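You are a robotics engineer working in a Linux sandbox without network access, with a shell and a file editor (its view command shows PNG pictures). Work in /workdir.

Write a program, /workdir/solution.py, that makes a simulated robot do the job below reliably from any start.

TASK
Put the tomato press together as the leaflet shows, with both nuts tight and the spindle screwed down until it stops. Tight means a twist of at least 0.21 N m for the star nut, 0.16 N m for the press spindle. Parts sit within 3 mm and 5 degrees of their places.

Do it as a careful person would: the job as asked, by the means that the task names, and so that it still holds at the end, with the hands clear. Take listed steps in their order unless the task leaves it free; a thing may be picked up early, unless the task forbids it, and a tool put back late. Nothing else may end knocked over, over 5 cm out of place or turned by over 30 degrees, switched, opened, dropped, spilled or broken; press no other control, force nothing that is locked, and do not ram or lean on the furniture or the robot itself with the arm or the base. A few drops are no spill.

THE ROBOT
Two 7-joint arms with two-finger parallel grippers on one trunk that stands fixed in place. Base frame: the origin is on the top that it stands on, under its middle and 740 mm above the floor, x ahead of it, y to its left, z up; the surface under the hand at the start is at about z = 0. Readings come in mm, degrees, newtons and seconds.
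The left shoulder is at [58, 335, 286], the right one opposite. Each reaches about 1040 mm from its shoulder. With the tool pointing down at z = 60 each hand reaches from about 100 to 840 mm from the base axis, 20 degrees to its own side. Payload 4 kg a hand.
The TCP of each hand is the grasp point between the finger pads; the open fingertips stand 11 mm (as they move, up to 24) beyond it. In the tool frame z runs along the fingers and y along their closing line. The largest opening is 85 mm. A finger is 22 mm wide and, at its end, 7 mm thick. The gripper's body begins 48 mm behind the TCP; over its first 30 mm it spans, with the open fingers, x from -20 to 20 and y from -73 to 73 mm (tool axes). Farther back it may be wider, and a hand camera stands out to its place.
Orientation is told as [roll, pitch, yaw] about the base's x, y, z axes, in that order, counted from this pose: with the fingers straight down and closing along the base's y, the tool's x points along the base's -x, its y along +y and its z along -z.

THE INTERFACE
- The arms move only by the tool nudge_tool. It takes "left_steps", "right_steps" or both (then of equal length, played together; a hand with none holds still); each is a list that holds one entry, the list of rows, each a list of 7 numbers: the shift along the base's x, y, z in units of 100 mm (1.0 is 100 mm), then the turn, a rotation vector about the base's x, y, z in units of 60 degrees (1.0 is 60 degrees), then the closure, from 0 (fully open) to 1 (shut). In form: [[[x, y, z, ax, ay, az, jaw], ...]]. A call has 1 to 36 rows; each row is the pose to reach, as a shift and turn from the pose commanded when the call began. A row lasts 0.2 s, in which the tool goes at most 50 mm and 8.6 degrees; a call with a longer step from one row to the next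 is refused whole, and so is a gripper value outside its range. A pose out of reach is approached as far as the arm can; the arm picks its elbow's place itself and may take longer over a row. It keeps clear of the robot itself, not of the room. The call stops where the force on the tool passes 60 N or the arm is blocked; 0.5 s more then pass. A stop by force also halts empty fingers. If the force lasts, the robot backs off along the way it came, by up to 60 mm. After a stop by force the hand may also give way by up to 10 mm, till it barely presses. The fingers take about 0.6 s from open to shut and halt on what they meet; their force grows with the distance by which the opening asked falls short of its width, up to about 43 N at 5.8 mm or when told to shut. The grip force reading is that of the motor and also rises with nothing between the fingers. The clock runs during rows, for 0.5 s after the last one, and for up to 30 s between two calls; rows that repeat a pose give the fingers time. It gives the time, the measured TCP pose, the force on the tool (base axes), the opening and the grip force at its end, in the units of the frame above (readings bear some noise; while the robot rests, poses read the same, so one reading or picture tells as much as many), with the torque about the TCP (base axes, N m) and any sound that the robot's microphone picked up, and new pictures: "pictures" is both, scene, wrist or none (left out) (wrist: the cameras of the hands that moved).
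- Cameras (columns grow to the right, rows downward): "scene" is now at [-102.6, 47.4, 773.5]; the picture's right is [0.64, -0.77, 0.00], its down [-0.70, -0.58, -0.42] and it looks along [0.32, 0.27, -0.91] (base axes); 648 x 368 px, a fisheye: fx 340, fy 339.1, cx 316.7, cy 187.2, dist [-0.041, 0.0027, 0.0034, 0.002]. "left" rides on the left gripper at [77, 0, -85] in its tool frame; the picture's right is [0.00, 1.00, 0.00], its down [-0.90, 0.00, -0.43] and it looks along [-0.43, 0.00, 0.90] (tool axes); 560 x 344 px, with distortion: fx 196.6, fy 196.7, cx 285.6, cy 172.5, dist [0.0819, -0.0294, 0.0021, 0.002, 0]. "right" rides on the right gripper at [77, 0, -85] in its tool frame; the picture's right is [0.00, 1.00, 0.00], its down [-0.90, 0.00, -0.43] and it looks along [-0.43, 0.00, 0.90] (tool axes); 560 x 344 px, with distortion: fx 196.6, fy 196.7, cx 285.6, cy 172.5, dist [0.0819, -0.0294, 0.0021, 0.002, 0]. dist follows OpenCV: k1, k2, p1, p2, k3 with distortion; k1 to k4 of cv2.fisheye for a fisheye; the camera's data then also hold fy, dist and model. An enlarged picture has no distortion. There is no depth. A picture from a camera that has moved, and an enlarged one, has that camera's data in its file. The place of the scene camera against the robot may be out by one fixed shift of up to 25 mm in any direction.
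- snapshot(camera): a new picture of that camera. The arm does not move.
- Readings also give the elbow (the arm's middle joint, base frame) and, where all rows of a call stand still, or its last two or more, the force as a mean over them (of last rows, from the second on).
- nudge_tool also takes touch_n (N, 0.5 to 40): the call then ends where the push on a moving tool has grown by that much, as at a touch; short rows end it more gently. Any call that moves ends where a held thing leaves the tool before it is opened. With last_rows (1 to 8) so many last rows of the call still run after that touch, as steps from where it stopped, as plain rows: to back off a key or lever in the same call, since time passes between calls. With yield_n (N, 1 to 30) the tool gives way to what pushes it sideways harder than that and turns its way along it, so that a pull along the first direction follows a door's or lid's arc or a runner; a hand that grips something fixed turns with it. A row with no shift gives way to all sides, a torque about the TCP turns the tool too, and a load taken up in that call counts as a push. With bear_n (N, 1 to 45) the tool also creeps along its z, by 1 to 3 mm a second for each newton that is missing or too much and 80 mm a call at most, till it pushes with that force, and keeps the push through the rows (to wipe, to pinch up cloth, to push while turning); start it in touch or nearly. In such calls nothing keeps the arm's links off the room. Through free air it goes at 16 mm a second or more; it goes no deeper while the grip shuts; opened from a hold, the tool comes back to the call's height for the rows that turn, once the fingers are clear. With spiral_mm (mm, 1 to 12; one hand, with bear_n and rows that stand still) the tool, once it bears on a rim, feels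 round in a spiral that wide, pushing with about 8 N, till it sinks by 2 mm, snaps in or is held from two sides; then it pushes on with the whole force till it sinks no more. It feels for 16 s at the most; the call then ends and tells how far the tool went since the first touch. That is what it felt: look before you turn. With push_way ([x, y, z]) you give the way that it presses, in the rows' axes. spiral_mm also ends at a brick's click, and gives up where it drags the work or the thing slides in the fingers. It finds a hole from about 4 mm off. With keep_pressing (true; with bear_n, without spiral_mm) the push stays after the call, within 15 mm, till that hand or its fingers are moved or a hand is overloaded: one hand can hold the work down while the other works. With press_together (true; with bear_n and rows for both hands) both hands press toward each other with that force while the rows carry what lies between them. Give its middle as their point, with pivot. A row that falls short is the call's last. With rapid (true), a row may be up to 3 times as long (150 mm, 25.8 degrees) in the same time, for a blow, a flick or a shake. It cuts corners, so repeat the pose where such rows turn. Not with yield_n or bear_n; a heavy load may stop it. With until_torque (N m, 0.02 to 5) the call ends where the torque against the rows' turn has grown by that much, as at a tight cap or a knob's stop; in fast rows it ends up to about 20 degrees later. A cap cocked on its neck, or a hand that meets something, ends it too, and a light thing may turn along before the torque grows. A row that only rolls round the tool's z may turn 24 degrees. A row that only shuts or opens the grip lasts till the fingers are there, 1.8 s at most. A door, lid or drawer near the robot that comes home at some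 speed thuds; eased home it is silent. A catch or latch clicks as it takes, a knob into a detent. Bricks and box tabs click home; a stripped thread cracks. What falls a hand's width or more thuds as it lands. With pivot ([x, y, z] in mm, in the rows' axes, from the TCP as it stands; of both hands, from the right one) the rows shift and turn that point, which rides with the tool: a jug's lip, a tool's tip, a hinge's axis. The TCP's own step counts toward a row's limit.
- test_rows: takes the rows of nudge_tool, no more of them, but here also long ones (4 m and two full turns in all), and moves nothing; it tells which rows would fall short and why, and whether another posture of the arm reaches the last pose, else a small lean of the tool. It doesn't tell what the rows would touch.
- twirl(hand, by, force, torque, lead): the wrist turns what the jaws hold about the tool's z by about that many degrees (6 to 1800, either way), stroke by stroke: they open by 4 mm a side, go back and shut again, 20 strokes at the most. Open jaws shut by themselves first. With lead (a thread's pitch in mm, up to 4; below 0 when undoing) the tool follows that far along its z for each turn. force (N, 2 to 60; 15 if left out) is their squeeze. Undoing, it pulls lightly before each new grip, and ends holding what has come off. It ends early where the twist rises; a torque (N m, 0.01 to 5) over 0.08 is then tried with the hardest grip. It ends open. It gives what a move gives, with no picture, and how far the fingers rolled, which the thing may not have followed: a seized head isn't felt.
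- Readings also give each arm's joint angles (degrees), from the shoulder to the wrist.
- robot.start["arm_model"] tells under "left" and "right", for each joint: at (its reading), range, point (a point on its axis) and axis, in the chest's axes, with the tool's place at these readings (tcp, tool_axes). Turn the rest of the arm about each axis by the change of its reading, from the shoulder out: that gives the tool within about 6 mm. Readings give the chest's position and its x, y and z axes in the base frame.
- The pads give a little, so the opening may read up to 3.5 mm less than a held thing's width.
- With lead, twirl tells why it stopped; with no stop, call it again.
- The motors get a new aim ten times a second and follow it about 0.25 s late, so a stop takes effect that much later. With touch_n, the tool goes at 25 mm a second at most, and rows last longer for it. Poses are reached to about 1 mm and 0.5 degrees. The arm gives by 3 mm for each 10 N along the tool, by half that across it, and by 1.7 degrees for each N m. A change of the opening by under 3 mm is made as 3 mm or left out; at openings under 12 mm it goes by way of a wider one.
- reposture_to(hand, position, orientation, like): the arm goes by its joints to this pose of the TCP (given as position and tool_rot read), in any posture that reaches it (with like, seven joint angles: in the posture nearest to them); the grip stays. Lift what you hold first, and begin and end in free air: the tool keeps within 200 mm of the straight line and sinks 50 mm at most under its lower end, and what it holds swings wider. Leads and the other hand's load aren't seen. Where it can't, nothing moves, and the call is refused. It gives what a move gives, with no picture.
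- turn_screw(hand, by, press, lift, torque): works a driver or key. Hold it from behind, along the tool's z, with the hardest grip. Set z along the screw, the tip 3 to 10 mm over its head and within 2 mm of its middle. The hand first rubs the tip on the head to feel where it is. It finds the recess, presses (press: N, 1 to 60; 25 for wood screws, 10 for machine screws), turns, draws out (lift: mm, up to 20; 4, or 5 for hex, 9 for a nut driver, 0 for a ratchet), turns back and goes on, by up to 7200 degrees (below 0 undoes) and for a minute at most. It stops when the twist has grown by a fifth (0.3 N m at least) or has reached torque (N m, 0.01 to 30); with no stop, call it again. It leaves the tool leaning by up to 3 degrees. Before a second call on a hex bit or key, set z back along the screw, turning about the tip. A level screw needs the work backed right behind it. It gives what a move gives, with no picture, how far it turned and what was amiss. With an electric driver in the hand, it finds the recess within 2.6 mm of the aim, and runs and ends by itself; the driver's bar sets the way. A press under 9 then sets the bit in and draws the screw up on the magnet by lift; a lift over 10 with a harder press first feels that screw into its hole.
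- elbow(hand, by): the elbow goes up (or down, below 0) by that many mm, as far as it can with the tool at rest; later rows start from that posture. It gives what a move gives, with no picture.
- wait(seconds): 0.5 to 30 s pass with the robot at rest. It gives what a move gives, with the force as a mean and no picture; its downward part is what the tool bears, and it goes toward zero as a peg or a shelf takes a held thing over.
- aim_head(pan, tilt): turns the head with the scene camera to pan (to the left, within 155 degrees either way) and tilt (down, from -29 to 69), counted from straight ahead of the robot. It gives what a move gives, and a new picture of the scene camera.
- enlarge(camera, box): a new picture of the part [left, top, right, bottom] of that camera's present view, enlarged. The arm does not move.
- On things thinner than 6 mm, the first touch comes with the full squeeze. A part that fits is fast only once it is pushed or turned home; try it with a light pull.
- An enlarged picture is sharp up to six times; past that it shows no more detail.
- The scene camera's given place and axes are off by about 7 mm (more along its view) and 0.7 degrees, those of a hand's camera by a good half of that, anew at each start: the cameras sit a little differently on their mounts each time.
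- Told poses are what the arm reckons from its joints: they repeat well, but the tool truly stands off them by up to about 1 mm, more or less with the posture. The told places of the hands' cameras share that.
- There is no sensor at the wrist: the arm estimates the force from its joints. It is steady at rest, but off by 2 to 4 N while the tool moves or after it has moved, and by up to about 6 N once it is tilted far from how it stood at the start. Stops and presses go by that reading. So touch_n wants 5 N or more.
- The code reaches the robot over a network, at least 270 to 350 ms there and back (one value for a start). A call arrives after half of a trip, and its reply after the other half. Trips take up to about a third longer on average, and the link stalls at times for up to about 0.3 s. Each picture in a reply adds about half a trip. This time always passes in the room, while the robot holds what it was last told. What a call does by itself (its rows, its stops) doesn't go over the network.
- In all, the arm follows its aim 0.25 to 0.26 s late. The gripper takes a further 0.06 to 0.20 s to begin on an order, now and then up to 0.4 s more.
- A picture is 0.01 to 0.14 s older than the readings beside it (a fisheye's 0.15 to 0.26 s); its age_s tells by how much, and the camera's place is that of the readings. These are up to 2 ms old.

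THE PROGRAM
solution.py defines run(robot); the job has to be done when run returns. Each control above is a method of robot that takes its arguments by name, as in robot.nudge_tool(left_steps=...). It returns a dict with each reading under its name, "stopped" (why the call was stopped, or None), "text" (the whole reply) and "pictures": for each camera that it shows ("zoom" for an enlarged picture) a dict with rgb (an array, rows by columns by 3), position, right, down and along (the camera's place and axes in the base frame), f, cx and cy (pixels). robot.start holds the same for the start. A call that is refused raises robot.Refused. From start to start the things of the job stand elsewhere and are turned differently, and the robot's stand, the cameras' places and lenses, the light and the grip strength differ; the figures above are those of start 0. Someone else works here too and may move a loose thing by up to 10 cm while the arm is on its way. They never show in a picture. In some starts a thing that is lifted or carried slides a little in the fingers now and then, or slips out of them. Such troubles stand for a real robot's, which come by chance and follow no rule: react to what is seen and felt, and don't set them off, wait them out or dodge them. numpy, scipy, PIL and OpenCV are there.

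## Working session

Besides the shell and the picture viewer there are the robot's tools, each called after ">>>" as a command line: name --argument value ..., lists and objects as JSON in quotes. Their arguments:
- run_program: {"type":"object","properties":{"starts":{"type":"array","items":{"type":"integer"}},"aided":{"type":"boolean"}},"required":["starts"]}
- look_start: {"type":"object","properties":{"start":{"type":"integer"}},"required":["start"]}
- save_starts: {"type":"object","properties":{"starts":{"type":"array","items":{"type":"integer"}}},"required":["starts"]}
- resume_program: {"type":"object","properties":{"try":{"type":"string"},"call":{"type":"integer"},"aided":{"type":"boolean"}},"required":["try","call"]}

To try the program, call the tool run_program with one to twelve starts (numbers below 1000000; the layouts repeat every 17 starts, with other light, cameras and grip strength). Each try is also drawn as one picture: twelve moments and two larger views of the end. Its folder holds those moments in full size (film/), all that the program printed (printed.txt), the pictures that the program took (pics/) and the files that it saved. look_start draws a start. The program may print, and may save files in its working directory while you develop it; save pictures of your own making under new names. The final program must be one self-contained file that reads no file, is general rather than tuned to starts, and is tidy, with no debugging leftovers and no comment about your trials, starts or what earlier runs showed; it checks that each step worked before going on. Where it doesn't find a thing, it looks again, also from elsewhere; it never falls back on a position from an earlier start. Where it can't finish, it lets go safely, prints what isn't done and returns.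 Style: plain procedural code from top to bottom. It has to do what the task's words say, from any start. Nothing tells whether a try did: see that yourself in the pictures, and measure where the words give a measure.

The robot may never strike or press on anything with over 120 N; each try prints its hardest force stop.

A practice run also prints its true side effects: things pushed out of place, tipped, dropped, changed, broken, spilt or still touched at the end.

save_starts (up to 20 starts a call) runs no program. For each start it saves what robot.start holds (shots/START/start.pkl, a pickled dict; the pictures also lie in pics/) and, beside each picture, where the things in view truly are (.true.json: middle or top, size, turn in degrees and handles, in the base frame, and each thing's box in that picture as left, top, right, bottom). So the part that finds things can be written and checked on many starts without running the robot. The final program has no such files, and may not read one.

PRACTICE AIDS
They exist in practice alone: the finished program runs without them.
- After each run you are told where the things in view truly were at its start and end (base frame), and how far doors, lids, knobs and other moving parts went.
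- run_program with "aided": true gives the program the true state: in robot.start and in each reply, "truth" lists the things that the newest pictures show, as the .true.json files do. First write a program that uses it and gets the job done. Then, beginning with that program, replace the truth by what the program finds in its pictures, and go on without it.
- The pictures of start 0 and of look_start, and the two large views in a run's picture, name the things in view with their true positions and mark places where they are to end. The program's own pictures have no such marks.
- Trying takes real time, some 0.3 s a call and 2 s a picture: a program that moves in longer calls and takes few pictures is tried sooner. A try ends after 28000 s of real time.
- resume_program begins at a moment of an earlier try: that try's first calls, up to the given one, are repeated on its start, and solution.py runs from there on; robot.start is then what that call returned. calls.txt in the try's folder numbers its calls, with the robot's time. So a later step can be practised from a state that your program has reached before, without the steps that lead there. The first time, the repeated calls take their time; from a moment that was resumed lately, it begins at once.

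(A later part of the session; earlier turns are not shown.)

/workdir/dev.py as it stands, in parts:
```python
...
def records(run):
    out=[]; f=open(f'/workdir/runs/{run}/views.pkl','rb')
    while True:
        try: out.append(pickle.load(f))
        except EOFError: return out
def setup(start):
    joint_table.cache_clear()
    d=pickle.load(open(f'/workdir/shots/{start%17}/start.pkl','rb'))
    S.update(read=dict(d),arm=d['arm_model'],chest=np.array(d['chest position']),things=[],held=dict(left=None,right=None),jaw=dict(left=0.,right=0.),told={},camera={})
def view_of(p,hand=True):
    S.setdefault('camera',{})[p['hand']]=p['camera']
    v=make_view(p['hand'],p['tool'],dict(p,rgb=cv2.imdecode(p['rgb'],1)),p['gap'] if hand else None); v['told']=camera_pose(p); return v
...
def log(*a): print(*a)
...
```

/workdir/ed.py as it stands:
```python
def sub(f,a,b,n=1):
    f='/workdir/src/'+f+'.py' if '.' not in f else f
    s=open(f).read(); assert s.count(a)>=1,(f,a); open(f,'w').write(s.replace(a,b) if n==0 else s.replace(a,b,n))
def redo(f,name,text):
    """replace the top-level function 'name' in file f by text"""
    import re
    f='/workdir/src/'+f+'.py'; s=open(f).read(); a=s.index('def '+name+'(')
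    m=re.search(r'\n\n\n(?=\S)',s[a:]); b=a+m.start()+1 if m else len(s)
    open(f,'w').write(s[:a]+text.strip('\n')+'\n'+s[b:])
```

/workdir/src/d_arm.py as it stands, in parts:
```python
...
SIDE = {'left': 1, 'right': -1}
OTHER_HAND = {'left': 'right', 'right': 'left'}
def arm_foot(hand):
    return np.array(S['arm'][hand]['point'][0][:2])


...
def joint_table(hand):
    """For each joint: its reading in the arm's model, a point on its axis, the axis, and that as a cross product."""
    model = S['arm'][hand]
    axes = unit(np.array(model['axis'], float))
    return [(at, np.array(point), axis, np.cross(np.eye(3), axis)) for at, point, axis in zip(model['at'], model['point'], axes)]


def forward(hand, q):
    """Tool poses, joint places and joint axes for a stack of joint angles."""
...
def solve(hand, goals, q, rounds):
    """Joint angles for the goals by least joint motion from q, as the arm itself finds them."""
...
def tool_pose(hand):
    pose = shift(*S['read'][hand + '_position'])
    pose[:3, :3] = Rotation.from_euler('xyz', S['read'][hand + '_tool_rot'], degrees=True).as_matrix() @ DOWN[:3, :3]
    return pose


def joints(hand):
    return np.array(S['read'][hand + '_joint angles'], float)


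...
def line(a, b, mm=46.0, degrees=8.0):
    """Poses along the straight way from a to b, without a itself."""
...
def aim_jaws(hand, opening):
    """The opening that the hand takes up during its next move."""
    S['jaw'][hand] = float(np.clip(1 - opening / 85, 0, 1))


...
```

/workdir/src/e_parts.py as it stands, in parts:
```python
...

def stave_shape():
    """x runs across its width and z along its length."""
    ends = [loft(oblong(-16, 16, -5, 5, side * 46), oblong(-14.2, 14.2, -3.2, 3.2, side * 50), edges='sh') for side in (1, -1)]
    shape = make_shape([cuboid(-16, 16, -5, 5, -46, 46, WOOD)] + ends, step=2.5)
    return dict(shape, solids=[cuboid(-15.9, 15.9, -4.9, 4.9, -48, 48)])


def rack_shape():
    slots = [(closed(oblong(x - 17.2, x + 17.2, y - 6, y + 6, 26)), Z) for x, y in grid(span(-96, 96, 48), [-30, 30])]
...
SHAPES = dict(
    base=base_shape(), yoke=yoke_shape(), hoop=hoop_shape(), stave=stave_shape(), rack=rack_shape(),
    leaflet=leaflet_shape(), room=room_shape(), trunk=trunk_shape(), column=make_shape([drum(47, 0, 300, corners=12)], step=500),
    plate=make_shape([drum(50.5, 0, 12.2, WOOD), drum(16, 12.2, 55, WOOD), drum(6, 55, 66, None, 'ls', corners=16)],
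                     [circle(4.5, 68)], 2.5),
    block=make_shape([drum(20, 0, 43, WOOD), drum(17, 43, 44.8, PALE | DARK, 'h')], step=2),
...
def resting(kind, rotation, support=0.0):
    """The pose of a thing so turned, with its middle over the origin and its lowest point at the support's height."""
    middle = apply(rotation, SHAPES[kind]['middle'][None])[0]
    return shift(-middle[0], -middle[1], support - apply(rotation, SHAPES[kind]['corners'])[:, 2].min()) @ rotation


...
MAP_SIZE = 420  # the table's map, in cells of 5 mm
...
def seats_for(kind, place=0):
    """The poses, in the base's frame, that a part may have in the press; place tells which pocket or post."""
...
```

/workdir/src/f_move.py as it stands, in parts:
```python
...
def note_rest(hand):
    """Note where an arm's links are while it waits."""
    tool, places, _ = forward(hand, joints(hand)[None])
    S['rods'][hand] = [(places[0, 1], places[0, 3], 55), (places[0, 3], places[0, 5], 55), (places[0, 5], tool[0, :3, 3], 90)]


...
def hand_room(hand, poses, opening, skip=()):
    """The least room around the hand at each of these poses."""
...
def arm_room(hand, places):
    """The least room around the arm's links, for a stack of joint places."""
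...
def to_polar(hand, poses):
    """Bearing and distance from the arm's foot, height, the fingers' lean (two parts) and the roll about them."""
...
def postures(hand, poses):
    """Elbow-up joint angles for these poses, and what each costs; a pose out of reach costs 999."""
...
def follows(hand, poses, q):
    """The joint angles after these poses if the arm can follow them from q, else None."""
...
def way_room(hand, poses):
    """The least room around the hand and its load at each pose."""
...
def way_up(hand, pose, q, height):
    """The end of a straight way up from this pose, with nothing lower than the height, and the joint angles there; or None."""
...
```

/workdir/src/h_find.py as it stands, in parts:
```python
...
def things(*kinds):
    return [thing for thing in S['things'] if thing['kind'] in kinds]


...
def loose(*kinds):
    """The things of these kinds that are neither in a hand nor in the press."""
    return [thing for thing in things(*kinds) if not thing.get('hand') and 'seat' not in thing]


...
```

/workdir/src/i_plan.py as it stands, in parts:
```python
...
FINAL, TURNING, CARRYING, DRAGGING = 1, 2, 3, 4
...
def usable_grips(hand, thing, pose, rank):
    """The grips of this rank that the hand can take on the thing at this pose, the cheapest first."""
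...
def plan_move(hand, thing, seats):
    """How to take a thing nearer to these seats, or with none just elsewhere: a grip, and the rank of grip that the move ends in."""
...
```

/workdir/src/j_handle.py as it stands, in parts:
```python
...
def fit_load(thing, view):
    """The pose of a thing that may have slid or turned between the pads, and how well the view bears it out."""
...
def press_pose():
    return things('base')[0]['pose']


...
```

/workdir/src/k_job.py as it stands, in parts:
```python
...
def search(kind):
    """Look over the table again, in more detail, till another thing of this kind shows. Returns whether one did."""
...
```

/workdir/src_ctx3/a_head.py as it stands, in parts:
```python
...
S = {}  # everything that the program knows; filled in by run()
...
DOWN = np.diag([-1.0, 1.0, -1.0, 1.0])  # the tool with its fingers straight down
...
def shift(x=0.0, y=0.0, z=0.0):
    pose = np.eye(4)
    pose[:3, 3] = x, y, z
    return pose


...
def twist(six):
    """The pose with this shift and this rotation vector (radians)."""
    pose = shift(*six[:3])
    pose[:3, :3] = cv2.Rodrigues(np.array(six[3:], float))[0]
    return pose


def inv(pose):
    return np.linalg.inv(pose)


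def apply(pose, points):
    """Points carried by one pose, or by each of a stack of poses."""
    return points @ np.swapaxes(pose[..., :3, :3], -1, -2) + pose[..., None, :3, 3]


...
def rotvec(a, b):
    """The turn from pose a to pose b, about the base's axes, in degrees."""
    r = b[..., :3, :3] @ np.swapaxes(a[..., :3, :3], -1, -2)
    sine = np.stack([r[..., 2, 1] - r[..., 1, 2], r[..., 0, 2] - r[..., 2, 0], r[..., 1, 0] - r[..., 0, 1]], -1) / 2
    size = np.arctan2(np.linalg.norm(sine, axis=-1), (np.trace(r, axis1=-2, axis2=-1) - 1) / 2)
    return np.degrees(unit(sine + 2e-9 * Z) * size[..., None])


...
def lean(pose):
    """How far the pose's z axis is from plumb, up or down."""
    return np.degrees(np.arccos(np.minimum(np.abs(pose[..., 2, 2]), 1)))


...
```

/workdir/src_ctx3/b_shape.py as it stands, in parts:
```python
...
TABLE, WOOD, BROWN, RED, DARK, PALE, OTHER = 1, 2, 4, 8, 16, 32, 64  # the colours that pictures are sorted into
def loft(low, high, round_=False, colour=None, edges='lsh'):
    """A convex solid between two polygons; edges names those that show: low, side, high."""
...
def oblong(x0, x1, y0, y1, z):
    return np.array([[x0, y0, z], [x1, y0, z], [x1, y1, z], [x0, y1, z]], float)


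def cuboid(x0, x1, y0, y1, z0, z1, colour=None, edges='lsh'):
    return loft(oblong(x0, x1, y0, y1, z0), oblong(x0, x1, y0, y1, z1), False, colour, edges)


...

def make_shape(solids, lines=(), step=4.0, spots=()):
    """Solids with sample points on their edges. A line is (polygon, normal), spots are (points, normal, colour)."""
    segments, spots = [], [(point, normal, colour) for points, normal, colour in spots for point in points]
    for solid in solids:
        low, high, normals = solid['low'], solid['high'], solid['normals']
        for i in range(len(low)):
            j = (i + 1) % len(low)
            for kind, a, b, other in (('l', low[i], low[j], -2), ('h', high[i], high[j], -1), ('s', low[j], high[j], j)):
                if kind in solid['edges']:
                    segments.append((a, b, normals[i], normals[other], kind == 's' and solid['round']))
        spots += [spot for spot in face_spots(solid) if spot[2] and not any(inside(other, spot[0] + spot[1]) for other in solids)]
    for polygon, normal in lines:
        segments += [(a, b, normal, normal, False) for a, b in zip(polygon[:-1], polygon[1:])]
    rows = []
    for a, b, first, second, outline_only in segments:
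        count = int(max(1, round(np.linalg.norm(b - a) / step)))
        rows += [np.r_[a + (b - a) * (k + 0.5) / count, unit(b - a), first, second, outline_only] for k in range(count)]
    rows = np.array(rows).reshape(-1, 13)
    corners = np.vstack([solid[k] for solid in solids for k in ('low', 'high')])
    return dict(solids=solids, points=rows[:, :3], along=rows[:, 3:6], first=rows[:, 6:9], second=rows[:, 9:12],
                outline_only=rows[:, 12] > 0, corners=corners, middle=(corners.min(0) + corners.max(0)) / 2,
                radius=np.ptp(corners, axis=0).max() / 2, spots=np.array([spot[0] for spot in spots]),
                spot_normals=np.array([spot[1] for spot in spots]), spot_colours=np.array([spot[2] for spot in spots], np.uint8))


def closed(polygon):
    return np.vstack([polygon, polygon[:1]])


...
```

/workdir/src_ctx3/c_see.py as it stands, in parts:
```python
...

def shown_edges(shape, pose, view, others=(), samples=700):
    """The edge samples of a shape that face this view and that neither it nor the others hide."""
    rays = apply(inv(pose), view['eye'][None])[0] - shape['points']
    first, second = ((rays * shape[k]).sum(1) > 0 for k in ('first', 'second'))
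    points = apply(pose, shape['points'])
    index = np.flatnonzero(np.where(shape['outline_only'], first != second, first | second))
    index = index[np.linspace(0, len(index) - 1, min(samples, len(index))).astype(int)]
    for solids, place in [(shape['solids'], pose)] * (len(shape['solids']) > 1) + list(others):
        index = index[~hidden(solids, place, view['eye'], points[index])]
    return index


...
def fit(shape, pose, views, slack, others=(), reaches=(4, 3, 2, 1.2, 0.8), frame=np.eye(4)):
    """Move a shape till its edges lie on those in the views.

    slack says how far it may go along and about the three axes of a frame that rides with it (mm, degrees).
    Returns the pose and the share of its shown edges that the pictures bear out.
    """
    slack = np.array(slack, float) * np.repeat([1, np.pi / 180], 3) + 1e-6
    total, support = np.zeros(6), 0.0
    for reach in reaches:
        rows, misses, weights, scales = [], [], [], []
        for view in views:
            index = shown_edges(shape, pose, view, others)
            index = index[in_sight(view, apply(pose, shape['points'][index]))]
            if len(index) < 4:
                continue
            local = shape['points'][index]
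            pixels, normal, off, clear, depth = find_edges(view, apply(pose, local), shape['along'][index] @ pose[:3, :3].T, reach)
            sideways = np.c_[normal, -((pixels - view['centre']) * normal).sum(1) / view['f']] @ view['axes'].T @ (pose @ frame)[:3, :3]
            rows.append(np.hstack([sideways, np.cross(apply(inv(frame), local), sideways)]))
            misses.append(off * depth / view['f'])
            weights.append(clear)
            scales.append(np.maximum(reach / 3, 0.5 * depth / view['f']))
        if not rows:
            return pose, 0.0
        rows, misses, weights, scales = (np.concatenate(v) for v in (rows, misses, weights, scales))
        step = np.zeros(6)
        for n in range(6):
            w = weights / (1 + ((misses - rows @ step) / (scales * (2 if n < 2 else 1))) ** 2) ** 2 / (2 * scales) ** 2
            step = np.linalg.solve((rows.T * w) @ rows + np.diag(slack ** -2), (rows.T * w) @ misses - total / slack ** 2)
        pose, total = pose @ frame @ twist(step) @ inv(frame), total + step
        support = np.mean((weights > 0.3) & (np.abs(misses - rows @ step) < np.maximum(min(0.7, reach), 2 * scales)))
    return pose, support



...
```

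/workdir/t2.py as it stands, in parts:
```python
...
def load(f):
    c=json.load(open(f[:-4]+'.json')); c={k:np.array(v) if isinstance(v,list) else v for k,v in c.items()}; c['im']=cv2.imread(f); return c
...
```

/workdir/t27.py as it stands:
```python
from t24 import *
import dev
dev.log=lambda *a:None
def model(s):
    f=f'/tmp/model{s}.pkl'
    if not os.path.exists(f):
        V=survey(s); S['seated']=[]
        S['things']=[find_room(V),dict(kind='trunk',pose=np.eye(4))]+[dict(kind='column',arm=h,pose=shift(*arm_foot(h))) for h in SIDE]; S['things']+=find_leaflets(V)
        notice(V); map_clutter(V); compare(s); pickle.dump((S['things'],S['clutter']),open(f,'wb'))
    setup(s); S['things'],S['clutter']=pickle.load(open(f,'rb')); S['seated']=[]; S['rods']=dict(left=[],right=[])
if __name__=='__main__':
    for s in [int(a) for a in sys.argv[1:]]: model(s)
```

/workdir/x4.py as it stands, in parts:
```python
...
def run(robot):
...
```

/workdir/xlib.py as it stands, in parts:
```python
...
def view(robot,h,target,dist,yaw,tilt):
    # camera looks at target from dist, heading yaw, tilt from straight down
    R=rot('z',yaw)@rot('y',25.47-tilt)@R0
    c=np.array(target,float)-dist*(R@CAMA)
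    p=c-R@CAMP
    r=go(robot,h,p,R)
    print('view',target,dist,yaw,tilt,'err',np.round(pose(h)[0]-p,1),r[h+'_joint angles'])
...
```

```bash
cd /workdir; cat > t46.py <<'E'
import glob,re
for d in sorted(glob.glob('runs/013_start*')):
    L=[l for l in open(d+'/log.txt').read().split('\n') if len(l.split())>1]; n=0; seq=''
    for i,l in enumerate(L):
        w=l.split()
        if w[1]=='pick': pk=l; n+=1; seq+={'stave':'.'}.get(w[2],w[2][0])
        if w[1]=='gap': tg=float(w[0]); g=w[2]
        if w[1]=='lost':
            seq+='!'
            prev=[x for x in L[max(0,i-6):i] if 'STOPPED' in x]
            print(d[-2:],w[0],w[2],'gap',g,'after %.0f s'%(float(w[0])-tg),re.search(r'aim \S+',pk).group(0),re.sub(r'.*nudge_tool','',prev[-1])[:90] if prev else '')
    print('   ',d[-2:],seq)
E
python3 t46.py; cat > t47.py <<'E'
from dev import *
def restore(run,t):
    R=records(run); p=[p for p in R if p['t']<=t][-1]; setup(int(run.split('start')[1]))
    S.update(things=p['things'],table=p['table'],seated=[t for t in p['things'] if 'seat' in t],shunned=[],rods=dict(left=[],right=[]),active='left',spout=np.zeros(3),clutter=np.full((MAP_SIZE,MAP_SIZE),99,np.float32))
    for h in SIDE:
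        S['read'][h+'_joint angles']=p['q'][h]; T=forward(h,p['q'][h][None])[0][0]
        S['read'][h+'_position']=T[:3,3]; S['read'][h+'_tool_rot']=Rotation.from_matrix(T[:3,:3]@DOWN[:3,:3]).as_euler('xyz',degrees=True)
        S['held'][h]=next((t for t in p['things'] if t.get('hand')==h),None)
    S['read'][p['hand']+'_finger_gap']=p['gap']; S['jaw']=dict(left=1-p['gap']/85,right=1.0); S['read'][OTHER_HAND[p['hand']]+'_finger_gap']=0
    note_rest(OTHER_HAND[p['hand']]); S['camera'][p['hand']]=p['camera']
    return p
if __name__=='__main__':
    restore('013_start21',1195)
    th=[t for t in loose('stave') if lean(t['pose'])<10][0]
    for pl in (7,8,9):
      for g in usable_grips('left',th,th['pose'],FINAL)[:3]:
        tools=press_pose()@seats_for('stave',pl)@g['pose']; tools=tools[tools[:,2,2]<0]
        print(pl,'lean',lean(g['pose']).round(),to_polar('left',tools)[:,[1,3,4,5]].round().tolist(),'room',hand_room('left',tools,16,[th]),hand_room('left',tools@shift(0,0,-40),16,[th]),postures('left',tools)[1],postures('left',shift(0,0,40)@tools)[1])
E
python3 t47.py
```

```text
17 1376 yoke gap 27.2 after 2 s aim 1 
    17 ppb.........................hhy!
    18 pb........................hynnnsss
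20 442 stave gap 32.0 after 4 s aim 1  stopped in row 6 (left hand): the held thing left the tool; the commanded pose is now the
20 653 stave gap 32.0 after 13 s aim 1 653   STOPPED reposture_to stopped (left hand): the held thing left the tool; the commande
    20 pb.....!......!..........y.....hynnnsss
21 804 stave gap 10.0 after 3 s aim None  stopped in row 7 (left hand): the held thing left the tool; the commanded pose is now the
21 1563 stave gap 32.0 after 2 s aim 1 
    21 ppb............!..........................!y..hhhyn
    22 pb..........................y...hynn
    23 pbb.......................hynnnsssss
24 342 stave gap 9.9 after 3 s aim None  stopped in row 6 (left hand): the held thing left the tool; the commanded pose is now the
24 646 stave gap 32.0 after 7 s aim 1  stopped in row 20 (left hand): the held thing left the tool; the commanded pose is now th
24 1242 yoke gap 22.1 after 1 s aim 1  stopped in row 3 (left hand): the held thing left the tool; the commanded pose is now the
24 1302 stave gap 32.0 after 6 s aim 1  stopped in row 16 (left hand): the held thing left the tool; the commanded pose is now th
    24 pb.......!..........!y..................y!..!..hhynns
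26 558 stave gap 10.1 after 90 s aim None  stopped in row 16 (left hand): the held thing left the tool; the commanded pose is now th
26 1020 stave gap 10.1 after 91 s aim None  stopped in row 18 (left hand): the held thing left the tool; the commanded pose is now th
    26 pb.....!.....!...................
28 589 stave gap 10.0 after 2 s aim None  stopped in row 1 (left hand): the held thing left the tool; the commanded pose is now the
28 735 stave gap 32.0 after 6 s aim 1  stopped in row 20 (left hand): the held thing left the tool; the commanded pose is now th
28 1093 stave gap 32.0 after 14 s aim 1  stopped in row 3 (left hand): the held thing left the tool; the commanded pose is now the
28 1149 stave gap 10.0 after 5 s aim None  stopped in row 12 (left hand): the held thing left the tool; the commanded pose is now th
    28 pb.........!....!.........!..!..................hhyn
    29 pb..................y.....hhynnnsss
30 812 stave gap 31.8 after 2 s aim 2  stopped in row 1 (left hand): the held thing left the tool; the commanded pose is now the
30 828 stave gap 31.8 after 1 s aim 2  stopped in row 3 (left hand): the held thing left the tool; the commanded pose is now the
    30 pb....................!.!........hyynnss
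    32 pb.......................hynns
7 lean 15.0 [[167.0, 14.0, -5.0, -111.0], [170.0, -14.0, 6.0, 66.0]] room [5.81 4.8 ] [18. 18.] [999. 999.] [999.     0.79]
7 lean 0.0 [[168.0, 0.0, -0.0, -112.0], [168.0, 0.0, -0.0, 68.0]] room [6.79 6.79] [18. 18.] [999. 999.] [999. 999.]
7 lean 0.0 [[168.0, 0.0, -0.0, 68.0], [168.0, 0.0, -0.0, -112.0]] room [6.79 6.79] [18. 18.] [999. 999.] [999. 999.]
8 lean 15.0 [[172.0, 13.0, 7.0, -62.0], [168.0, -14.0, -6.0, 115.0]] room [16.48 16.48] [18. 18.] [  0.9 999. ] [  0.76 999.  ]
8 lean 0.0 [[170.0, 0.0, -0.0, -63.0], [170.0, 0.0, -0.0, 117.0]] room [16.86 16.87] [18. 18.] [999. 999.] [999. 999.]
8 lean 0.0 [[170.0, 0.0, -0.0, 117.0], [170.0, 0.0, -0.0, -63.0]] room [16.87 16.86] [18. 18.] [999. 999.] [999. 999.]
9 lean 15.0 [[202.0, 5.0, 14.0, -19.0], [194.0, -5.0, -14.0, 160.0]] room [4.8  5.81] [18.    0.66] [  0.59 999.  ] [  0.47 999.  ]
9 lean 0.0 [[198.0, 0.0, 0.0, -20.0], [198.0, 0.0, 0.0, 160.0]] room [6.79 6.79] [18. 18.] [999. 999.] [0.83 1.24]
9 lean 0.0 [[198.0, 0.0, 0.0, 160.0], [198.0, 0.0, 0.0, -20.0]] room [6.79 6.79] [18. 18.] [999. 999.] [1.24 0.83]
```

```bash
cd /workdir; cat > t48.py <<'E'
from t47 import *
for run,t in (('013_start23',1780),('013_start18',1490),('013_start20',1710)):
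    p=restore(run,t); th=things('spindle')[0]
    if th.get('hand'):
        th['pose']=resting('spindle',th['pose']); th['pose'][:2,3]=(p['tool']@th['grip'])[:2,3]; th['hand']=None; S['held']['left']=None
    S['read']['left_position']=S['read']['left_position']+[0,0,30]
    plan=plan_move('left',th,seats_for('spindle')); aim_jaws('left',64)
    tool=th['pose']@plan['grip']['pose']; near=tool@shift(0,0,-40)
    q0=postures('left',tool[None]); q=follows('left',line(tool,near),q0[0][0]); top=way_up('left',near,q,128)
    print(run,plan['aim'],to_polar('left',tool),q0,top[1],to_polar('left',top[0]))
    up=way_up('left',tool_pose('left'),joints('left'),128)
    start,goal=up[1],top[1]
    stops = [[None] + [np.r_[-to_polar('left', forward('left', q[None])[0][0])[0], middle, q[6]] for middle in ([-2, 0, 84, 0, 88], [-24, 0, 112, 0, 92])] for q in (start, goal)]
    for way in [[q for q in (start, first, last, goal) if q is not None] for first in stops[0] for last in stops[1]][:5]:
        legs = list(zip(way[:-1], way[1:]))
        tools, places, _ = forward('left', np.vstack([np.linspace(a, b, 2 + int(np.abs(b - a).max() / 3)) for a, b in legs]))
        r=way_room('left',tools); a=arm_room('left',places); print('  ',len(way),len(r),r.argmin(),r.min(),r[-1],a.argmin(),a.min(),tools[r.argmin(),:3,3],S['rods']['right'][2][:2])
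E
python3 t48.py
```

```text
013_start23 None [-16.64 377.89  30.41  68.85  20.83  91.7 ] (array([[  57.46,   73.97,   16.9 ,   81.03,   27.79,   85.15, -137.21]]), array([0.61])) [  59.95   61.39   17.78   79.34   29.51   97.69 -130.16] [-21.99 390.6  157.37  66.61  27.15  97.04]
   2 24 0 18.0 18.0 15 -95.05183485360547 [428.41 238.   162.6 ] (array([433.44,  57.85, 773.39]), array([449.38,  76.79, 464.88]))
   3 41 27 -94.43840462081236 18.0 29 -133.80408489054741 [418.76 188.58 299.63] (array([433.44,  57.85, 773.39]), array([449.38,  76.79, 464.88]))
   3 52 38 -63.590293490896435 18.0 38 -113.3955229903753 [346.11 240.37 285.3 ] (array([433.44,  57.85, 773.39]), array([449.38,  76.79, 464.88]))
   3 38 27 -76.70590902016981 18.0 27 -125.39296403807393 [429.53 210.53 257.64] (array([433.44,  57.85, 773.39]), array([449.38,  76.79, 464.88]))
   4 56 42 -94.43840462081236 18.0 44 -133.80408489054741 [418.76 188.58 299.63] (array([433.44,  57.85, 773.39]), array([449.38,  76.79, 464.88]))
013_start18 None [-79.6  562.3   30.47  67.08 -24.95  69.85] (array([[ 130.77,   77.93,   36.23,   83.03,   41.  ,   54.63, -138.23]]), array([0.14])) [ 135.07   63.48   37.38   86.3    41.94   62.54 -129.71] [-83.3  550.22 154.95  68.55 -20.56  73.56]
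   2 23 10 -0.9815616607666016 7.767955780029297 13 -71.00455856323242 [ 166.96 -185.7    73.63] (array([ 292.98, -464.13,  740.06]), array([ 294.09, -464.49,  430.56]))
   3 43 42 7.767955780029297 7.767955780029297 36 -68.35466384887695 [ 124.15 -216.47  154.95] (array([ 292.98, -464.13,  740.06]), array([ 294.09, -464.49,  430.56]))
   3 55 54 7.767955780029297 7.767955780029297 46 -71.42155075073242 [ 124.15 -216.47  154.95] (array([ 292.98, -464.13,  740.06]), array([ 294.09, -464.49,  430.56]))
   3 40 39 7.767955780029297 7.767955780029297 33 -71.90338706970215 [ 124.15 -216.47  154.95] (array([ 292.98, -464.13,  740.06]), array([ 294.09, -464.49,  430.56]))
   4 60 59 7.767955780029297 7.767955780029297 53 -68.35466384887695 [ 124.15 -216.47  154.95] (array([ 292.98, -464.13,  740.06]), array([ 294.09, -464.49,  430.56]))
013_start20 None [-86.23 496.4   30.47  69.5  -17.21  76.43] (array([[ 138.64,   75.32,   31.22,   88.29,   39.73,   60.11, -143.92]]), array([0.])) [ 142.68   60.77   32.43   90.27   40.58   69.74 -135.35] [-90.55 488.67 155.02  70.6  -11.92  80.75]
   2 24 11 1.4616851806640625 18.0 12 -68.01588439941406 [  99.51 -122.6    77.49] (array([ 295.26, -465.68,  740.  ]), array([ 294.48, -465.72,  430.5 ]))
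   3 43 25 2.6198158264160156 18.0 32 -69.4266529083252 [ 68.74 -60.83 366.03] (array([ 295.26, -465.68,  740.  ]), array([ 294.48, -465.72,  430.5 ]))
   3 51 35 -12.37313461303711 18.0 39 -70.13847923278809 [103.59  10.08 272.85] (array([ 295.26, -465.68,  740.  ]), array([ 294.48, -465.72,  430.5 ]))
   3 36 0 18.0 18.0 28 -67.36347389221191 [ 105.94 -166.81  149.36] (array([ 295.26, -465.68,  740.  ]), array([ 294.48, -465.72,  430.5 ]))
   4 57 39 2.6198158264160156 18.0 46 -69.4266529083252 [ 68.74 -60.83 366.03] (array([ 295.26, -465.68,  740.  ]), array([ 294.48, -465.72,  430.5 ]))
```

```bash
cd /workdir; grep -h "no way\|by joints" runs/013_start23/log.txt | head -6 | cut -c1-200; grep -h "no way" runs/013_start30/log.txt | head -3| cut -c1-200; python3 - <<'E'
import pickle
for s in range(17):
    d=pickle.load(open(f'/workdir/shots/{s}/start.pkl','rb')); print(s,d['left_position'],d['right_position'],d['left_joint angles'],d['right_joint angles'][::2])
E
for s in 23 30; do head -8 runs/013_start$s/log.txt | cut -c1-100; done; grep -c "by joints" runs/013_start*/log.txt | tr '\n' ' '; cat mock.py | head -70; cat t34.py all.sh
```

```text
6   no way up [ 4.650e+01  5.683e+02  4.288e+02  1.000e-01 -2.000e-01  1.331e+02] [ -5. 380. 430.   0. -20.  -0.]
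7   no way up [ 4.650e+01  5.681e+02  4.290e+02  1.000e-01 -2.000e-01  1.332e+02] [ 35. 380. 430.   0. -10.  -0.]
8   no way up [ 4.640e+01  5.662e+02  4.431e+02 -1.000e-01 -2.000e+00  1.328e+02] [ 72. 380. 430.  -0.  -5.  -0.]
9   no way up [ 4.630e+01  5.653e+02  4.537e+02  3.000e-01 -3.000e+00  1.329e+02] [-30. 270. 430.   0.  -0.  -0.]
9   by joints 2 [  -1.    6.   35.   79.   -3.   97. -145.] [-89.  -2.  -0.  91.  -0.  66.   0.]
29   no way down [ 8.000e+00  3.796e+02  4.306e+02  0.000e+00 -1.510e+01  1.000e-01] [-35. 360. 430.   0.  -5.  -0.]
5   no way up [ 4.620e+01  5.676e+02  4.298e+02 -0.000e+00 -1.000e-01  1.338e+02] [ -5. 380. 430.   0. -20.  -0.]
7   no way up [ 4.620e+01  5.667e+02  4.307e+02 -1.000e-01 -1.000e-01  1.338e+02] [ 35. 380. 430.   0. -10.  -0.]
0 [470.1, 618.9, 288.6] [376.4, 8.8, 268.5] [-18.3, 28.6, 28.7, 74.7, -13.5, 80.0, -133.6] [45.0, -2.7, 1.1, 132.1]
1 [421.3, 468.8, 341.0] [375.6, 22.5, 337.6] [26.0, 15.0, 61.8, 90.1, -13.3, 82.7, -143.4] [49.5, 2.3, -0.8, 132.7]
2 [434.0, 572.3, 295.5] [371.3, 62.4, 257.8] [-15.6, 20.1, 25.1, 85.4, -8.7, 76.4, -138.6] [52.0, 0.9, -0.4, 128.9]
3 [442.8, 579.3, 330.3] [374.5, 37.3, 302.3] [-10.5, 21.7, 34.6, 78.2, -12.2, 83.8, -135.5] [51.8, 4.1, -1.8, 132.2]
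4 [422.0, 623.4, 308.9] [373.1, 51.6, 260.7] [-22.4, 22.5, 25.6, 79.5, -9.7, 80.0, -132.0] [51.8, 2.1, -0.9, 130.4]
5 [67.6, 679.9, 312.7] [376.6, 2.2, 330.2] [-64.3, 6.2, 27.9, 99.5, -3.0, 75.0, -87.1] [46.0, -0.3, 0.1, 133.6]
6 [467.7, 506.3, 290.7] [376.4, 3.3, 287.8] [1.9, 21.4, 37.0, 86.7, -13.2, 76.3, -143.8] [45.3, -1.6, 0.6, 133.1]
7 [439.1, 610.8, 297.0] [375.5, 4.2, 314.7] [-21.2, 23.6, 23.8, 79.8, -9.5, 78.5, -134.8] [46.4, 0.0, -0.1, 133.6]
8 [62.4, 676.5, 353.8] [372.2, 54.7, 285.6] [-85.6, 4.7, 4.7, 92.9, -0.4, 82.4, -89.6] [51.3, 0.9, -0.5, 129.5]
9 [380.9, 477.8, 337.7] [375.1, 22.6, 349.8] [-2.5, 5.9, 25.2, 95.0, -2.5, 79.8, -152.0] [49.8, 2.9, -1.2, 132.9]
10 [373.8, 503.4, 319.6] [376.2, 17.9, 326.5] [1.1, 7.4, 34.9, 97.3, -4.4, 76.6, -145.4] [49.3, 2.8, -1.1, 133.3]
11 [71.0, 805.7, 298.9] [375.8, 17.8, 279.5] [-62.2, 26.7, 42.9, 79.3, -18.0, 80.9, -75.2] [47.6, -0.1, 0.1, 132.3]
12 [61.9, 676.9, 348.5] [372.3, 56.8, 332.0] [-84.1, 4.7, 6.4, 94.0, -0.5, 81.3, -89.5] [52.3, 2.4, -1.1, 129.8]
13 [62.5, 676.4, 356.3] [371.3, 58.5, 301.5] [-85.7, 4.6, 4.6, 92.6, -0.4, 82.8, -89.6] [52.9, 2.9, -1.3, 129.9]
14 [62.1, 675.5, 353.8] [374.8, 38.6, 263.0] [-85.7, 4.5, 4.7, 93.1, -0.4, 82.3, -89.6] [49.4, 0.0, 0.1, 130.6]
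15 [421.8, 623.2, 308.7] [376.4, 3.8, 289.5] [-22.0, 22.6, 26.2, 79.5, -9.9, 80.1, -131.9] [46.4, 0.0, 0.0, 133.7]
16 [407.7, 632.3, 315.5] [374.0, 41.6, 347.6] [-24.2, 21.7, 25.5, 79.5, -9.3, 80.9, -130.4] [49.9, 0.5, -0.2, 130.5]
6   no way up [ 4.650e+01  5.683e+02  4.288e+02  1.000e-01 -2.000e-01  1.331e+02] [ -5. 380. 430.   
7   no way up [ 4.650e+01  5.681e+02  4.290e+02  1.000e-01 -2.000e-01  1.332e+02] [ 35. 380. 430.   
8   no way up [ 4.640e+01  5.662e+02  4.431e+02 -1.000e-01 -2.000e+00  1.328e+02] [ 72. 380. 430.  -
9   no way up [ 4.630e+01  5.653e+02  4.537e+02  3.000e-01 -3.000e+00  1.329e+02] [-30. 270. 430.   
9   by joints 2 [  -1.    6.   35.   79.   -3.   97. -145.] [-89.  -2.  -0.  91.  -0.  66.   0.]
20     pic 0 survey
23     pic 1 survey
26     pic 2 survey
5   no way up [ 4.620e+01  5.676e+02  4.298e+02 -0.000e+00 -1.000e-01  1.338e+02] [ -5. 380. 430.   
7   no way up [ 4.620e+01  5.667e+02  4.307e+02 -1.000e-01 -1.000e-01  1.338e+02] [ 35. 380. 430.   
11     pic 0 survey
11   by joints 2 [66.  6. -8. 78.  1. 91. -1.] [-31.  -6.  -0.  89.  -0.  96.   0.]
24     pic 1 survey
27     pic 2 survey
30     pic 3 survey
34     pic 4 survey
runs/013_start17/log.txt:9 runs/013_start18/log.txt:16 runs/013_start20/log.txt:20 runs/013_start21/log.txt:18 runs/013_start22/log.txt:14 runs/013_start23/log.txt:35 runs/013_start24/log.txt:19 runs/013_start26/log.txt:6 runs/013_start28/log.txt:19 runs/013_start29/log.txt:16 runs/013_start30/log.txt:9 runs/013_start32/log.txt:14 """Kinematic mock of the robot with perfect sight: runs the real planning code offline."""
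from t27 import *
import dev, copy
G=vars(dev)
class Refused(Exception): pass
M=dict(verbose=False)
def publish():
    r=dict(S['read'],stopped=None,text='twist',t=M['t'])
    for h in SIDE:
        T=forward(h,M['q'][h][None])[0][0]
        r[h+'_position']=T[:3,3].tolist(); r[h+'_tool_rot']=Rotation.from_matrix(T[:3,:3]@DOWN[:3,:3]).as_euler('xyz',degrees=True).tolist()
        r[h+'_joint angles']=M['q'][h].tolist(); r[h+'_finger_gap']=M['gap'][h]
    return r
class Robot:
    Refused=Refused
    def nudge_tool(self,**k):
        h='left' if 'left_steps' in k else 'right'; rows=np.array(k[h+'_steps'][0]); T0=tool_pose(h); last=T0
        for row in rows:
            T=twist(np.r_[0,0,0,np.radians(row[3:6]*60)])@T0; T[:3,3]=T0[:3,3]+100*row[:3]
            if 'touch_n' in k and M.get('stop') is not None and T[2,3]<M['stop']: T[2,3]=M['stop']
            q,miss,pl=solve(h,T,M['q'][h][None],6); M['q'][h]=q[0]
            if miss[0]>2: M['notes'].append('short%.0f'%miss[0])
            M['t']+=max(.2,distance(last,T)/25) if 'touch_n' in k else .2; last=T
        M['t']+=.85
        want=85*(1-rows[-1,6]); T=forward(h,M['q'][h][None])[0][0]
        if want<M['gap'][h]:
            held=S['held'][h]; w=M['gap'][h] if held else 0
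            if not held and want==0 and len(rows)==2:
                for th in loose(*COUNTS):
                    for g in grips_on(th['kind']):
                        P=th['pose']@g['pose']
                        if distance(P,T)<2 and angle(P,T)<2: w=g['width']
            want=max(want,w)
        M['gap'][h]=want
        return publish()
    def reposture_to(self,hand,position,orientation,like):
        M['nrep']=M.get('nrep',0)+1; M['t']+=1+np.abs(M['q'][hand]-like).max()/20; M['q'][hand]=np.array(like); return publish()
    def twirl(self,**k):
        M['t']+=40; return dict(publish(),stopped='torque asked')
def mock_look(hand,points=None):
    M['t']+=.5
    for th in filter(None,S['held'].values()): th['pose']=tool_pose(th['hand'])@th['grip']
def mlog(*a):
    if a[0]==' drag': M['notes'].append('drag')
    if a[0]==' pick': M['notes'].append(a[1][0]+a[2][0].upper()+str(a[5] or ''))
    if M['verbose']: print('%.0f'%M['t'],*[np.round(x,1) if isinstance(x,(float,np.ndarray)) else x for x in a])
def complete(s):
    """replace the seen parts by the truth where the survey missed or misplaced them"""
    for t in truth(s):
        k=NAMES.get(t['name'])
        if k in ('yoke','nut') and len(things(k))<COUNTS[k] and all(np.linalg.norm(middle_of(x)-t['centre'])>20 for x in things(k)):
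            S['things'].append(dict(kind=k,blur=1,pose=shift(*t['centre'][:2],0)@turn(Z,t['yaw'])))
def start(s,verbose=False):
    model(s); complete(s); M.update(t=40.,notes=[],verbose=verbose,gap=dict(left=0.,right=0.),q={h:joints(h) for h in SIDE})
    S.update(robot=Robot(),jaw=dict(left=1.,right=1.),shunned=[],active='left')
    G.update(look=mock_look,notice=lambda *a,**k:None,check_load=lambda h:(mock_look(h),still_held(h))[1],locate_press=lambda h,s:(mock_look(h),True)[1],search=lambda k:(M['notes'].append('search'),False)[1],log=mlog,sits=lambda *a:True,check=lambda t:'')
    S['read']=publish()
    for h in ('right','left'):
        play(h,line(tool_pose(h),shift(0,0,LOOKOUT_HEIGHT-tool_pose(h)[2,3])@tool_pose(h)))
    survey_()
    M['t']=40.
survey_=G['job_survey']


def wrap_(name):
    f=G[name]
    def g(hand,*a,**k):
        r=f(hand,*a,**k)
        if (r is None or r is False) and M['verbose'] and (name!='way_by_rows' or len(a[-1])>1):
            print('   NO',name,hand,*[(to_polar(hand,x).round() if x.shape==(4,4) else x.round()) if isinstance(x,np.ndarray) else x for x in a])
from mock import *
def sim(s,verbose=False):
    start(s,verbose); out=[]; t0=time.time()
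    for kind,place in JOB:
        t=M['t']; M['notes']=[]
        if verbose: print('STEP',kind,place)
        M['stop']=None; ok=do_step(kind,place)
        out.append(f"{kind[:2]}{M['t']-t:.0f}"+('' if M['notes'] in (['sL1','sL'],[kind[0]+'L']) else ''.join('/'+n for n in M['notes']))+('' if ok else 'FAIL'+str([middle_of(t).round().astype(int).tolist() for t in things(kind) if 'seat' not in t][:2])+('HELD' if S['held']['left'] or S['held']['right'] else '')))
        if not ok:
            th=S['held']['left'] or S['held']['right'] or (loose(kind) or [None])[0]; S['held']=dict(left=None,right=None)
            if th: th.update(hand=None,seat=seats_for(kind,place)[0]); S['seated'].append(th); follow_base()
    print(s,'cpu',round(time.time()-t0),'t',round(M['t']),'rep',M.pop('nrep',0),' '.join(out),flush=True)
for s in [int(a) for a in sys.argv[1:]]: sim(s,len(sys.argv)==2)
python3 $1 0 1 2 3 4 5 6 7 8 > /tmp/o1 2>&1 &  python3 $1 9 10 11 12 13 14 15 16 > /tmp/o2 2>&1; wait; cat /tmp/o1 /tmp/o2 | cut -c1-${2:-500}
```

>>> save_starts --starts '[23,30]'

```text
shots/23: start.pkl, pics/000_scene.true.json, pics/000_right.true.json, pics/000_left.true.json
shots/30: start.pkl, pics/000_scene.true.json, pics/000_right.true.json, pics/000_left.true.json
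```

```bash
cd /workdir; cat > t49.py <<'E'
from dev import *
for s in (23,30,6):
    d=pickle.load(open(f'/workdir/shots/{s}/start.pkl','rb')); setup(s); S.update(read=d,arm=d['arm_model'],chest=np.array(d['chest position']),rods=dict(left=[],right=[]),clutter=np.full((MAP_SIZE, MAP_SIZE), 99, np.float32)); joint_table.cache_clear()
    S['things'] = [dict(kind='trunk', pose=np.eye(4))] + [dict(kind='column', arm=hand, pose=shift(*arm_foot(hand))) for hand in SIDE]
    print(s,d['right_position'],d['right_joint angles'],d['left_position'],d['left_joint angles'],S['chest'],arm_foot('left'),arm_foot('right'),d['chest axes'])
    for h in SIDE:
        T=tool_pose(h); top=shift(0,0,430-T[2,3])@T; print(forward(h,joints(h)[None])[0][0][:3,3]-T[:3,3]); q=joints(h)[None]
        for p in line(T,top): q,miss,pl=solve(h,p,q,4)
        print(h,q,miss,arm_room(h,pl))
E
python3 t49.py; head -c 1500 runs/013_start23/calls.txt | head -12
```

```text
23 [451.7, 82.5, 261.2] [47.8, 37.8, 3.0, 60.8, -2.0, 81.4, 134.4] [363.5, 510.8, 347.3] [-0.4, 5.8, 34.6, 93.8, -3.3, 81.4, -144.6] [ -0.1  -0.1 285.8] [ 60. 330.] [  60. -330.] [[1.0, -0.0004, 0.0], [0.0004, 1.0, 0.0], [0.0, 0.0, 1.0]]
[-0.12  0.5   0.1 ]
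left [[  -0.53    5.52   35.03   78.97   -3.19   96.49 -144.84]] [0.02] [30.]
[-0.34  0.87  0.45]
right [[ 46.86  44.62   3.68  15.72  -3.05 115.   133.65]] [35.71] [30.]
30 [452.7, 79.9, 313.3] [45.8, 37.0, -0.6, 52.8, 0.3, 90.1, 133.7] [64.9, 802.0, 307.8] [-77.4, 23.0, 18.7, 78.1, -7.3, 80.1, -84.0] [  0.    0.1 285.8] [ 60. 330.] [  60. -330.] [[1.0, 0.0, 0.0], [0.0, 1.0, 0.0], [0.0, 0.0, 1.0]]
[ 0.2  -0.05  0.04]
left [[-78.98  23.19  19.43  55.29  -7.72 102.59 -84.74]] [0.03] [30.]
[0.19 0.35 0.21]
right [[ 46.11  43.95   0.15  17.27  -0.13 115.   133.94]] [28.44] [30.]
6 [376.4, 3.3, 287.8] [45.3, 21.7, -1.6, 83.0, 0.6, 75.3, 133.1] [467.7, 506.3, 290.7] [1.9, 21.4, 37.0, 86.7, -13.2, 76.3, -143.8] [  0.1  -0.  285.9] [ 60. 330.] [  60. -330.] [[1.0, 0.0, 0.0], [0.0, 1.0, 0.0], [0.0, 0.0, 1.0]]
[-0.38 -0.21  0.08]
left [[  -0.44   20.17   38.2    62.38  -12.7   101.22 -145.81]] [0.02] [30.]
[-0.42  0.27 -0.03]
right [[ 45.69  21.01  -1.19  57.87   0.51 101.06 133.29]] [0.01] [30.]
1 0.2 s enlarge
2 2.0 s nudge_tool
3 2.4 s enlarge
4 4.7 s nudge_tool
5 5.7 s nudge_tool
6 7.2 s nudge_tool
7 8.2 s nudge_tool
8 9.3 s nudge_tool
9 14.1 s reposture_to
10 18.8 s reposture_to
11 20.2 s nudge_tool
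12 20.6 s enlarge
```

```bash
cd /workdir; cp -r src src_ctx4
cat > e1.py <<'E'
from ed import *
sub('b_shape','''    """Solids with sample points on their edges. A line is (polygon, normal), spots are (points, normal, colour)."""''','''    """Solids with sample points on their edges.

    A line is a polygon with its face's normal, or with two if it shows only in outline; spots are (points, normal, colour).
    """''')
sub('b_shape','''    for polygon, normal in lines:
        segments += [(a, b, normal, normal, False) for a, b in zip(polygon[:-1], polygon[1:])]''','''    for polygon, *normals in lines:
        segments += [(a, b, normals[0], normals[-1], len(normals) > 1) for a, b in zip(polygon[:-1], polygon[1:])]''')
sub('b_shape','count = int(max(1, round(np.linalg.norm(b - a) / step)))','count = int(np.clip(round(np.linalg.norm(b - a) / step), 1, most))')
sub('b_shape','step=4.0, spots=()):','step=4.0, spots=(), most=999):')
redo('e_parts','stave_shape','''
def stave_shape():
    """x runs across its width and z along its length; both ends are tapered."""
    body = cuboid(-16, 16, -5, 5, -46, 46, WOOD, 's')
    ends = [loft(oblong(-16, 16, -5, 5, side * 46), oblong(-14.2, 14.2, -3.2, 3.2, side * 50), edges='h') for side in (1, -1)]
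    shoulders = [(closed(end['low'])[n:n + 2], body['normals'][n], end['normals'][n]) for end in ends for n in range(4)]
    return dict(make_shape([body] + ends, shoulders, 1.0, most=22), solids=[cuboid(-15.9, 15.9, -4.9, 4.9, -48, 48)])
''')
sub('c_see','''def shown_edges(shape, pose, view, others=(), samples=700):
    """The edge samples of a shape that face this view and that neither it nor the others hide."""
    rays = apply(inv(pose), view['eye'][None])[0] - shape['points']
    first, second = ((rays * shape[k]).sum(1) > 0 for k in ('first', 'second'))
''','''def faces_shown(shape, pose, view):
    """For each edge sample of a shape, whether the first and the second face at it are turned to the camera."""
    rays = apply(inv(pose), view['eye'][None])[0] - shape['points']
    return [(rays * shape[k]).sum(1) > 0 for k in ('first', 'second')]


def shown_edges(shape, pose, view, others=(), samples=700):
    """The edge samples of a shape that face this view and that neither it nor the others hide."""
    first, second = faces_shown(shape, pose, view)
''')
sub('c_see','''    slack says how far it may go along and about the three axes of a frame that rides with it (mm, degrees).
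''','''    slack says how far it may go along and about the three axes of a frame that rides with it (mm, degrees).
    Its outline may swell a little besides, so that a thin thing's width doesn't decide how far off it is.
''')
sub('c_see','''    slack = np.array(slack, float) * np.repeat([1, np.pi / 180], 3) + 1e-6
    total, support = np.zeros(6), 0.0''','''    slack = np.r_[np.array(slack, float) * np.repeat([1, np.pi / 180], 3) + 1e-6, 0.3]
    total, support = np.zeros(7), 0.0''')
sub('c_see','''            rows.append(np.hstack([sideways, np.cross(apply(inv(frame), local), sideways)]))''','''            outward = (sideways * ((shape['first'] + shape['second'])[index] @ frame[:3, :3])).sum(1)
            swell = np.sign(outward) * np.not_equal(*faces_shown(shape, pose, view))[index]
            rows.append(np.c_[sideways, np.cross(apply(inv(frame), local), sideways), swell])''')
sub('c_see','step = np.zeros(6)\n        for n','step = np.zeros(7)\n        for n')
sub('c_see','pose, total = pose @ frame @ twist(step) @ inv(frame), total + step','pose, total = pose @ frame @ twist(step[:6]) @ inv(frame), total + np.r_[step[:6], 0]')
E
python3 e1.py; cat > t50.py <<'E'
from dev import *
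import collections
L=pickle.load(open('loads.pkl','rb')); last=None; E=collections.defaultdict(list)
kinds=sys.argv[1].split(','); step=int(sys.argv[2]) if len(sys.argv)>2 else 1
for n,p in enumerate(L):
    th=p['thing']; key=(p['run'],th['origin'][0,3])
    if key!=last: nominal=th['grip']; k=0
    last=key; k+=1
    name=th['kind']+('W' if th['kind']=='stave' and th['width']>15 else '')
    if name not in kinds or not p['true'] or n%step or k>2: continue
    v=view_of(p); mid=SHAPES[th['kind']]['middle'][None]
    true=apply(inv(p['tool']),np.array([p['true']['centre']]))[0]
    e0=true-apply(nominal,mid)[0]
    if np.linalg.norm(e0)>40: continue
    pose,sup=fit_load(dict(th,grip=nominal),v); g=inv(p['tool'])@pose
    e1=true-apply(g,mid)[0]; tl=p['true']['tilt']; tl=min(tl,180-tl)
    E[name].append(np.r_[e0[[0,2]],e1[[0,2]],lean(p['tool']@nominal)-tl,lean(pose)-tl,rotvec(nominal,g)[1],sup])
    if np.abs(e1).max()>2.2 or abs(E[name][-1][5])>1.6: print(n,p['run'][9:],int(p['t']),name,E[name][-1].round(1))
for k,e in E.items():
    e=np.array(e); print(k,len(e),'e0 xz, e1 xz, tilt0, tilt1, rot, sup'); print(' mean',e.mean(0)); print(' std ',e.std(0))
    s=np.abs(e[:,:2]).max(1)>2.2
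    if s.any(): print(' slipped',s.sum(),np.abs(e[s]).mean(0))
E
time python3 t50.py stave 1 | tail -30
```

```text
110 18 908 stave [0.6 0.  0.3 3.5 0.2 1.9 2.1 1. ]
111 18 915 stave [-0.2  0.  -1.6  2.3 -0.5 -0.8 -0.2  0.8]
249 21 720 stave [ 0.4  0.6 -1.1  3.1 -0.2 -0.5 -0.3  0.8]
255 21 837 stave [-0.3  0.6 -0.7  2.4 -0.1 -0.7 -0.5  1. ]
271 21 1113 stave [ 1.3  3.6 -2.3  2.   1.   1.   0.   0.8]
379 22 1016 stave [ 0.8 -0.2 -1.4  3.1  0.4  0.4 -0.2  0.9]
384 22 1113 stave [ 1.   0.7  0.3  2.4 -0.6 -0.  -0.6  1. ]
432 23 268 stave [-0.3  0.8 -1.   2.3  0.2  0.6 -0.3  1. ]
439 23 392 stave [-1.2  1.5 -1.5  2.9  0.   0.5 -0.5  0.9]
444 23 515 stave [-0.9  0.7 -1.5  2.3  0.2  0.5 -0.3  1. ]
448 23 610 stave [-0.2 -0.9 -1.4  2.4  0.3  0.5 -0.5  0.9]
449 23 617 stave [-1.1 -0.3 -2.4  2.9 -0.5 -0.8 -0.3  1. ]
460 23 841 stave [-0.1  0.7 -1.4  3.5  0.1  0.6 -0.7  1. ]
464 23 922 stave [-0.3 -0.2 -1.8  2.6  0.1  0.4 -0.4  1. ]
478 23 1193 stave [ 1.3  0.9 -1.   2.8  0.3  0.3 -0.2  0.9]
479 23 1199 stave [ 0.5  1.  -1.6  2.5 -0.4 -0.5 -0.1  0.8]
627 26 1065 stave [ 1.7 -0.2 -1.2  4.  -0.7  0.5 -1.4  1. ]
628 26 1072 stave [2.2 2.7 0.9 3.1 0.1 0.7 0.7 0.9]
646 26 1363 stave [ 1.1 -0.2 -1.1  2.5  0.3  0.8 -0.6  1. ]
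650 26 1443 stave [ 1.1  4.2 -0.4  2.5 -0.7 -0.5 -0.3  0.9]
651 26 1449 stave [ 0.3  4.1 -1.   4.  -0.7 -0.2  0.6  1. ]
669 26 1766 stave [ 0.6 -0.6 -0.6  2.2 -0.6 -0.7 -0.5  1. ]
760 29 367 stave [ 0.3 -0.  -0.6  2.5 -0.6 -0.1 -0.5  1. ]
764 29 451 stave [-1.   0.5 -1.3  2.4  0.   0.5 -0.5  1. ]
769 29 553 stave [-0.7  0.6 -2.1  3.3 -0.5 -0.6  0.   0.8]
864 30 785 stave [0.7 2.6 0.4 2.5 0.6 1.3 0.7 0.9]
stave 272 e0 xz, e1 xz, tilt0, tilt1, rot, sup
 mean [ 0.18  0.11 -0.49  1.18  0.05  0.12 -0.14  0.93]
 std  [0.73 0.96 0.68 0.97 0.4  0.42 0.32 0.09]
 slipped 18 [1.01 2.89 0.48 1.25 0.4  0.51 0.41 0.94]
real	0m21.367s
user	0m21.212s
sys	0m0.354s
```

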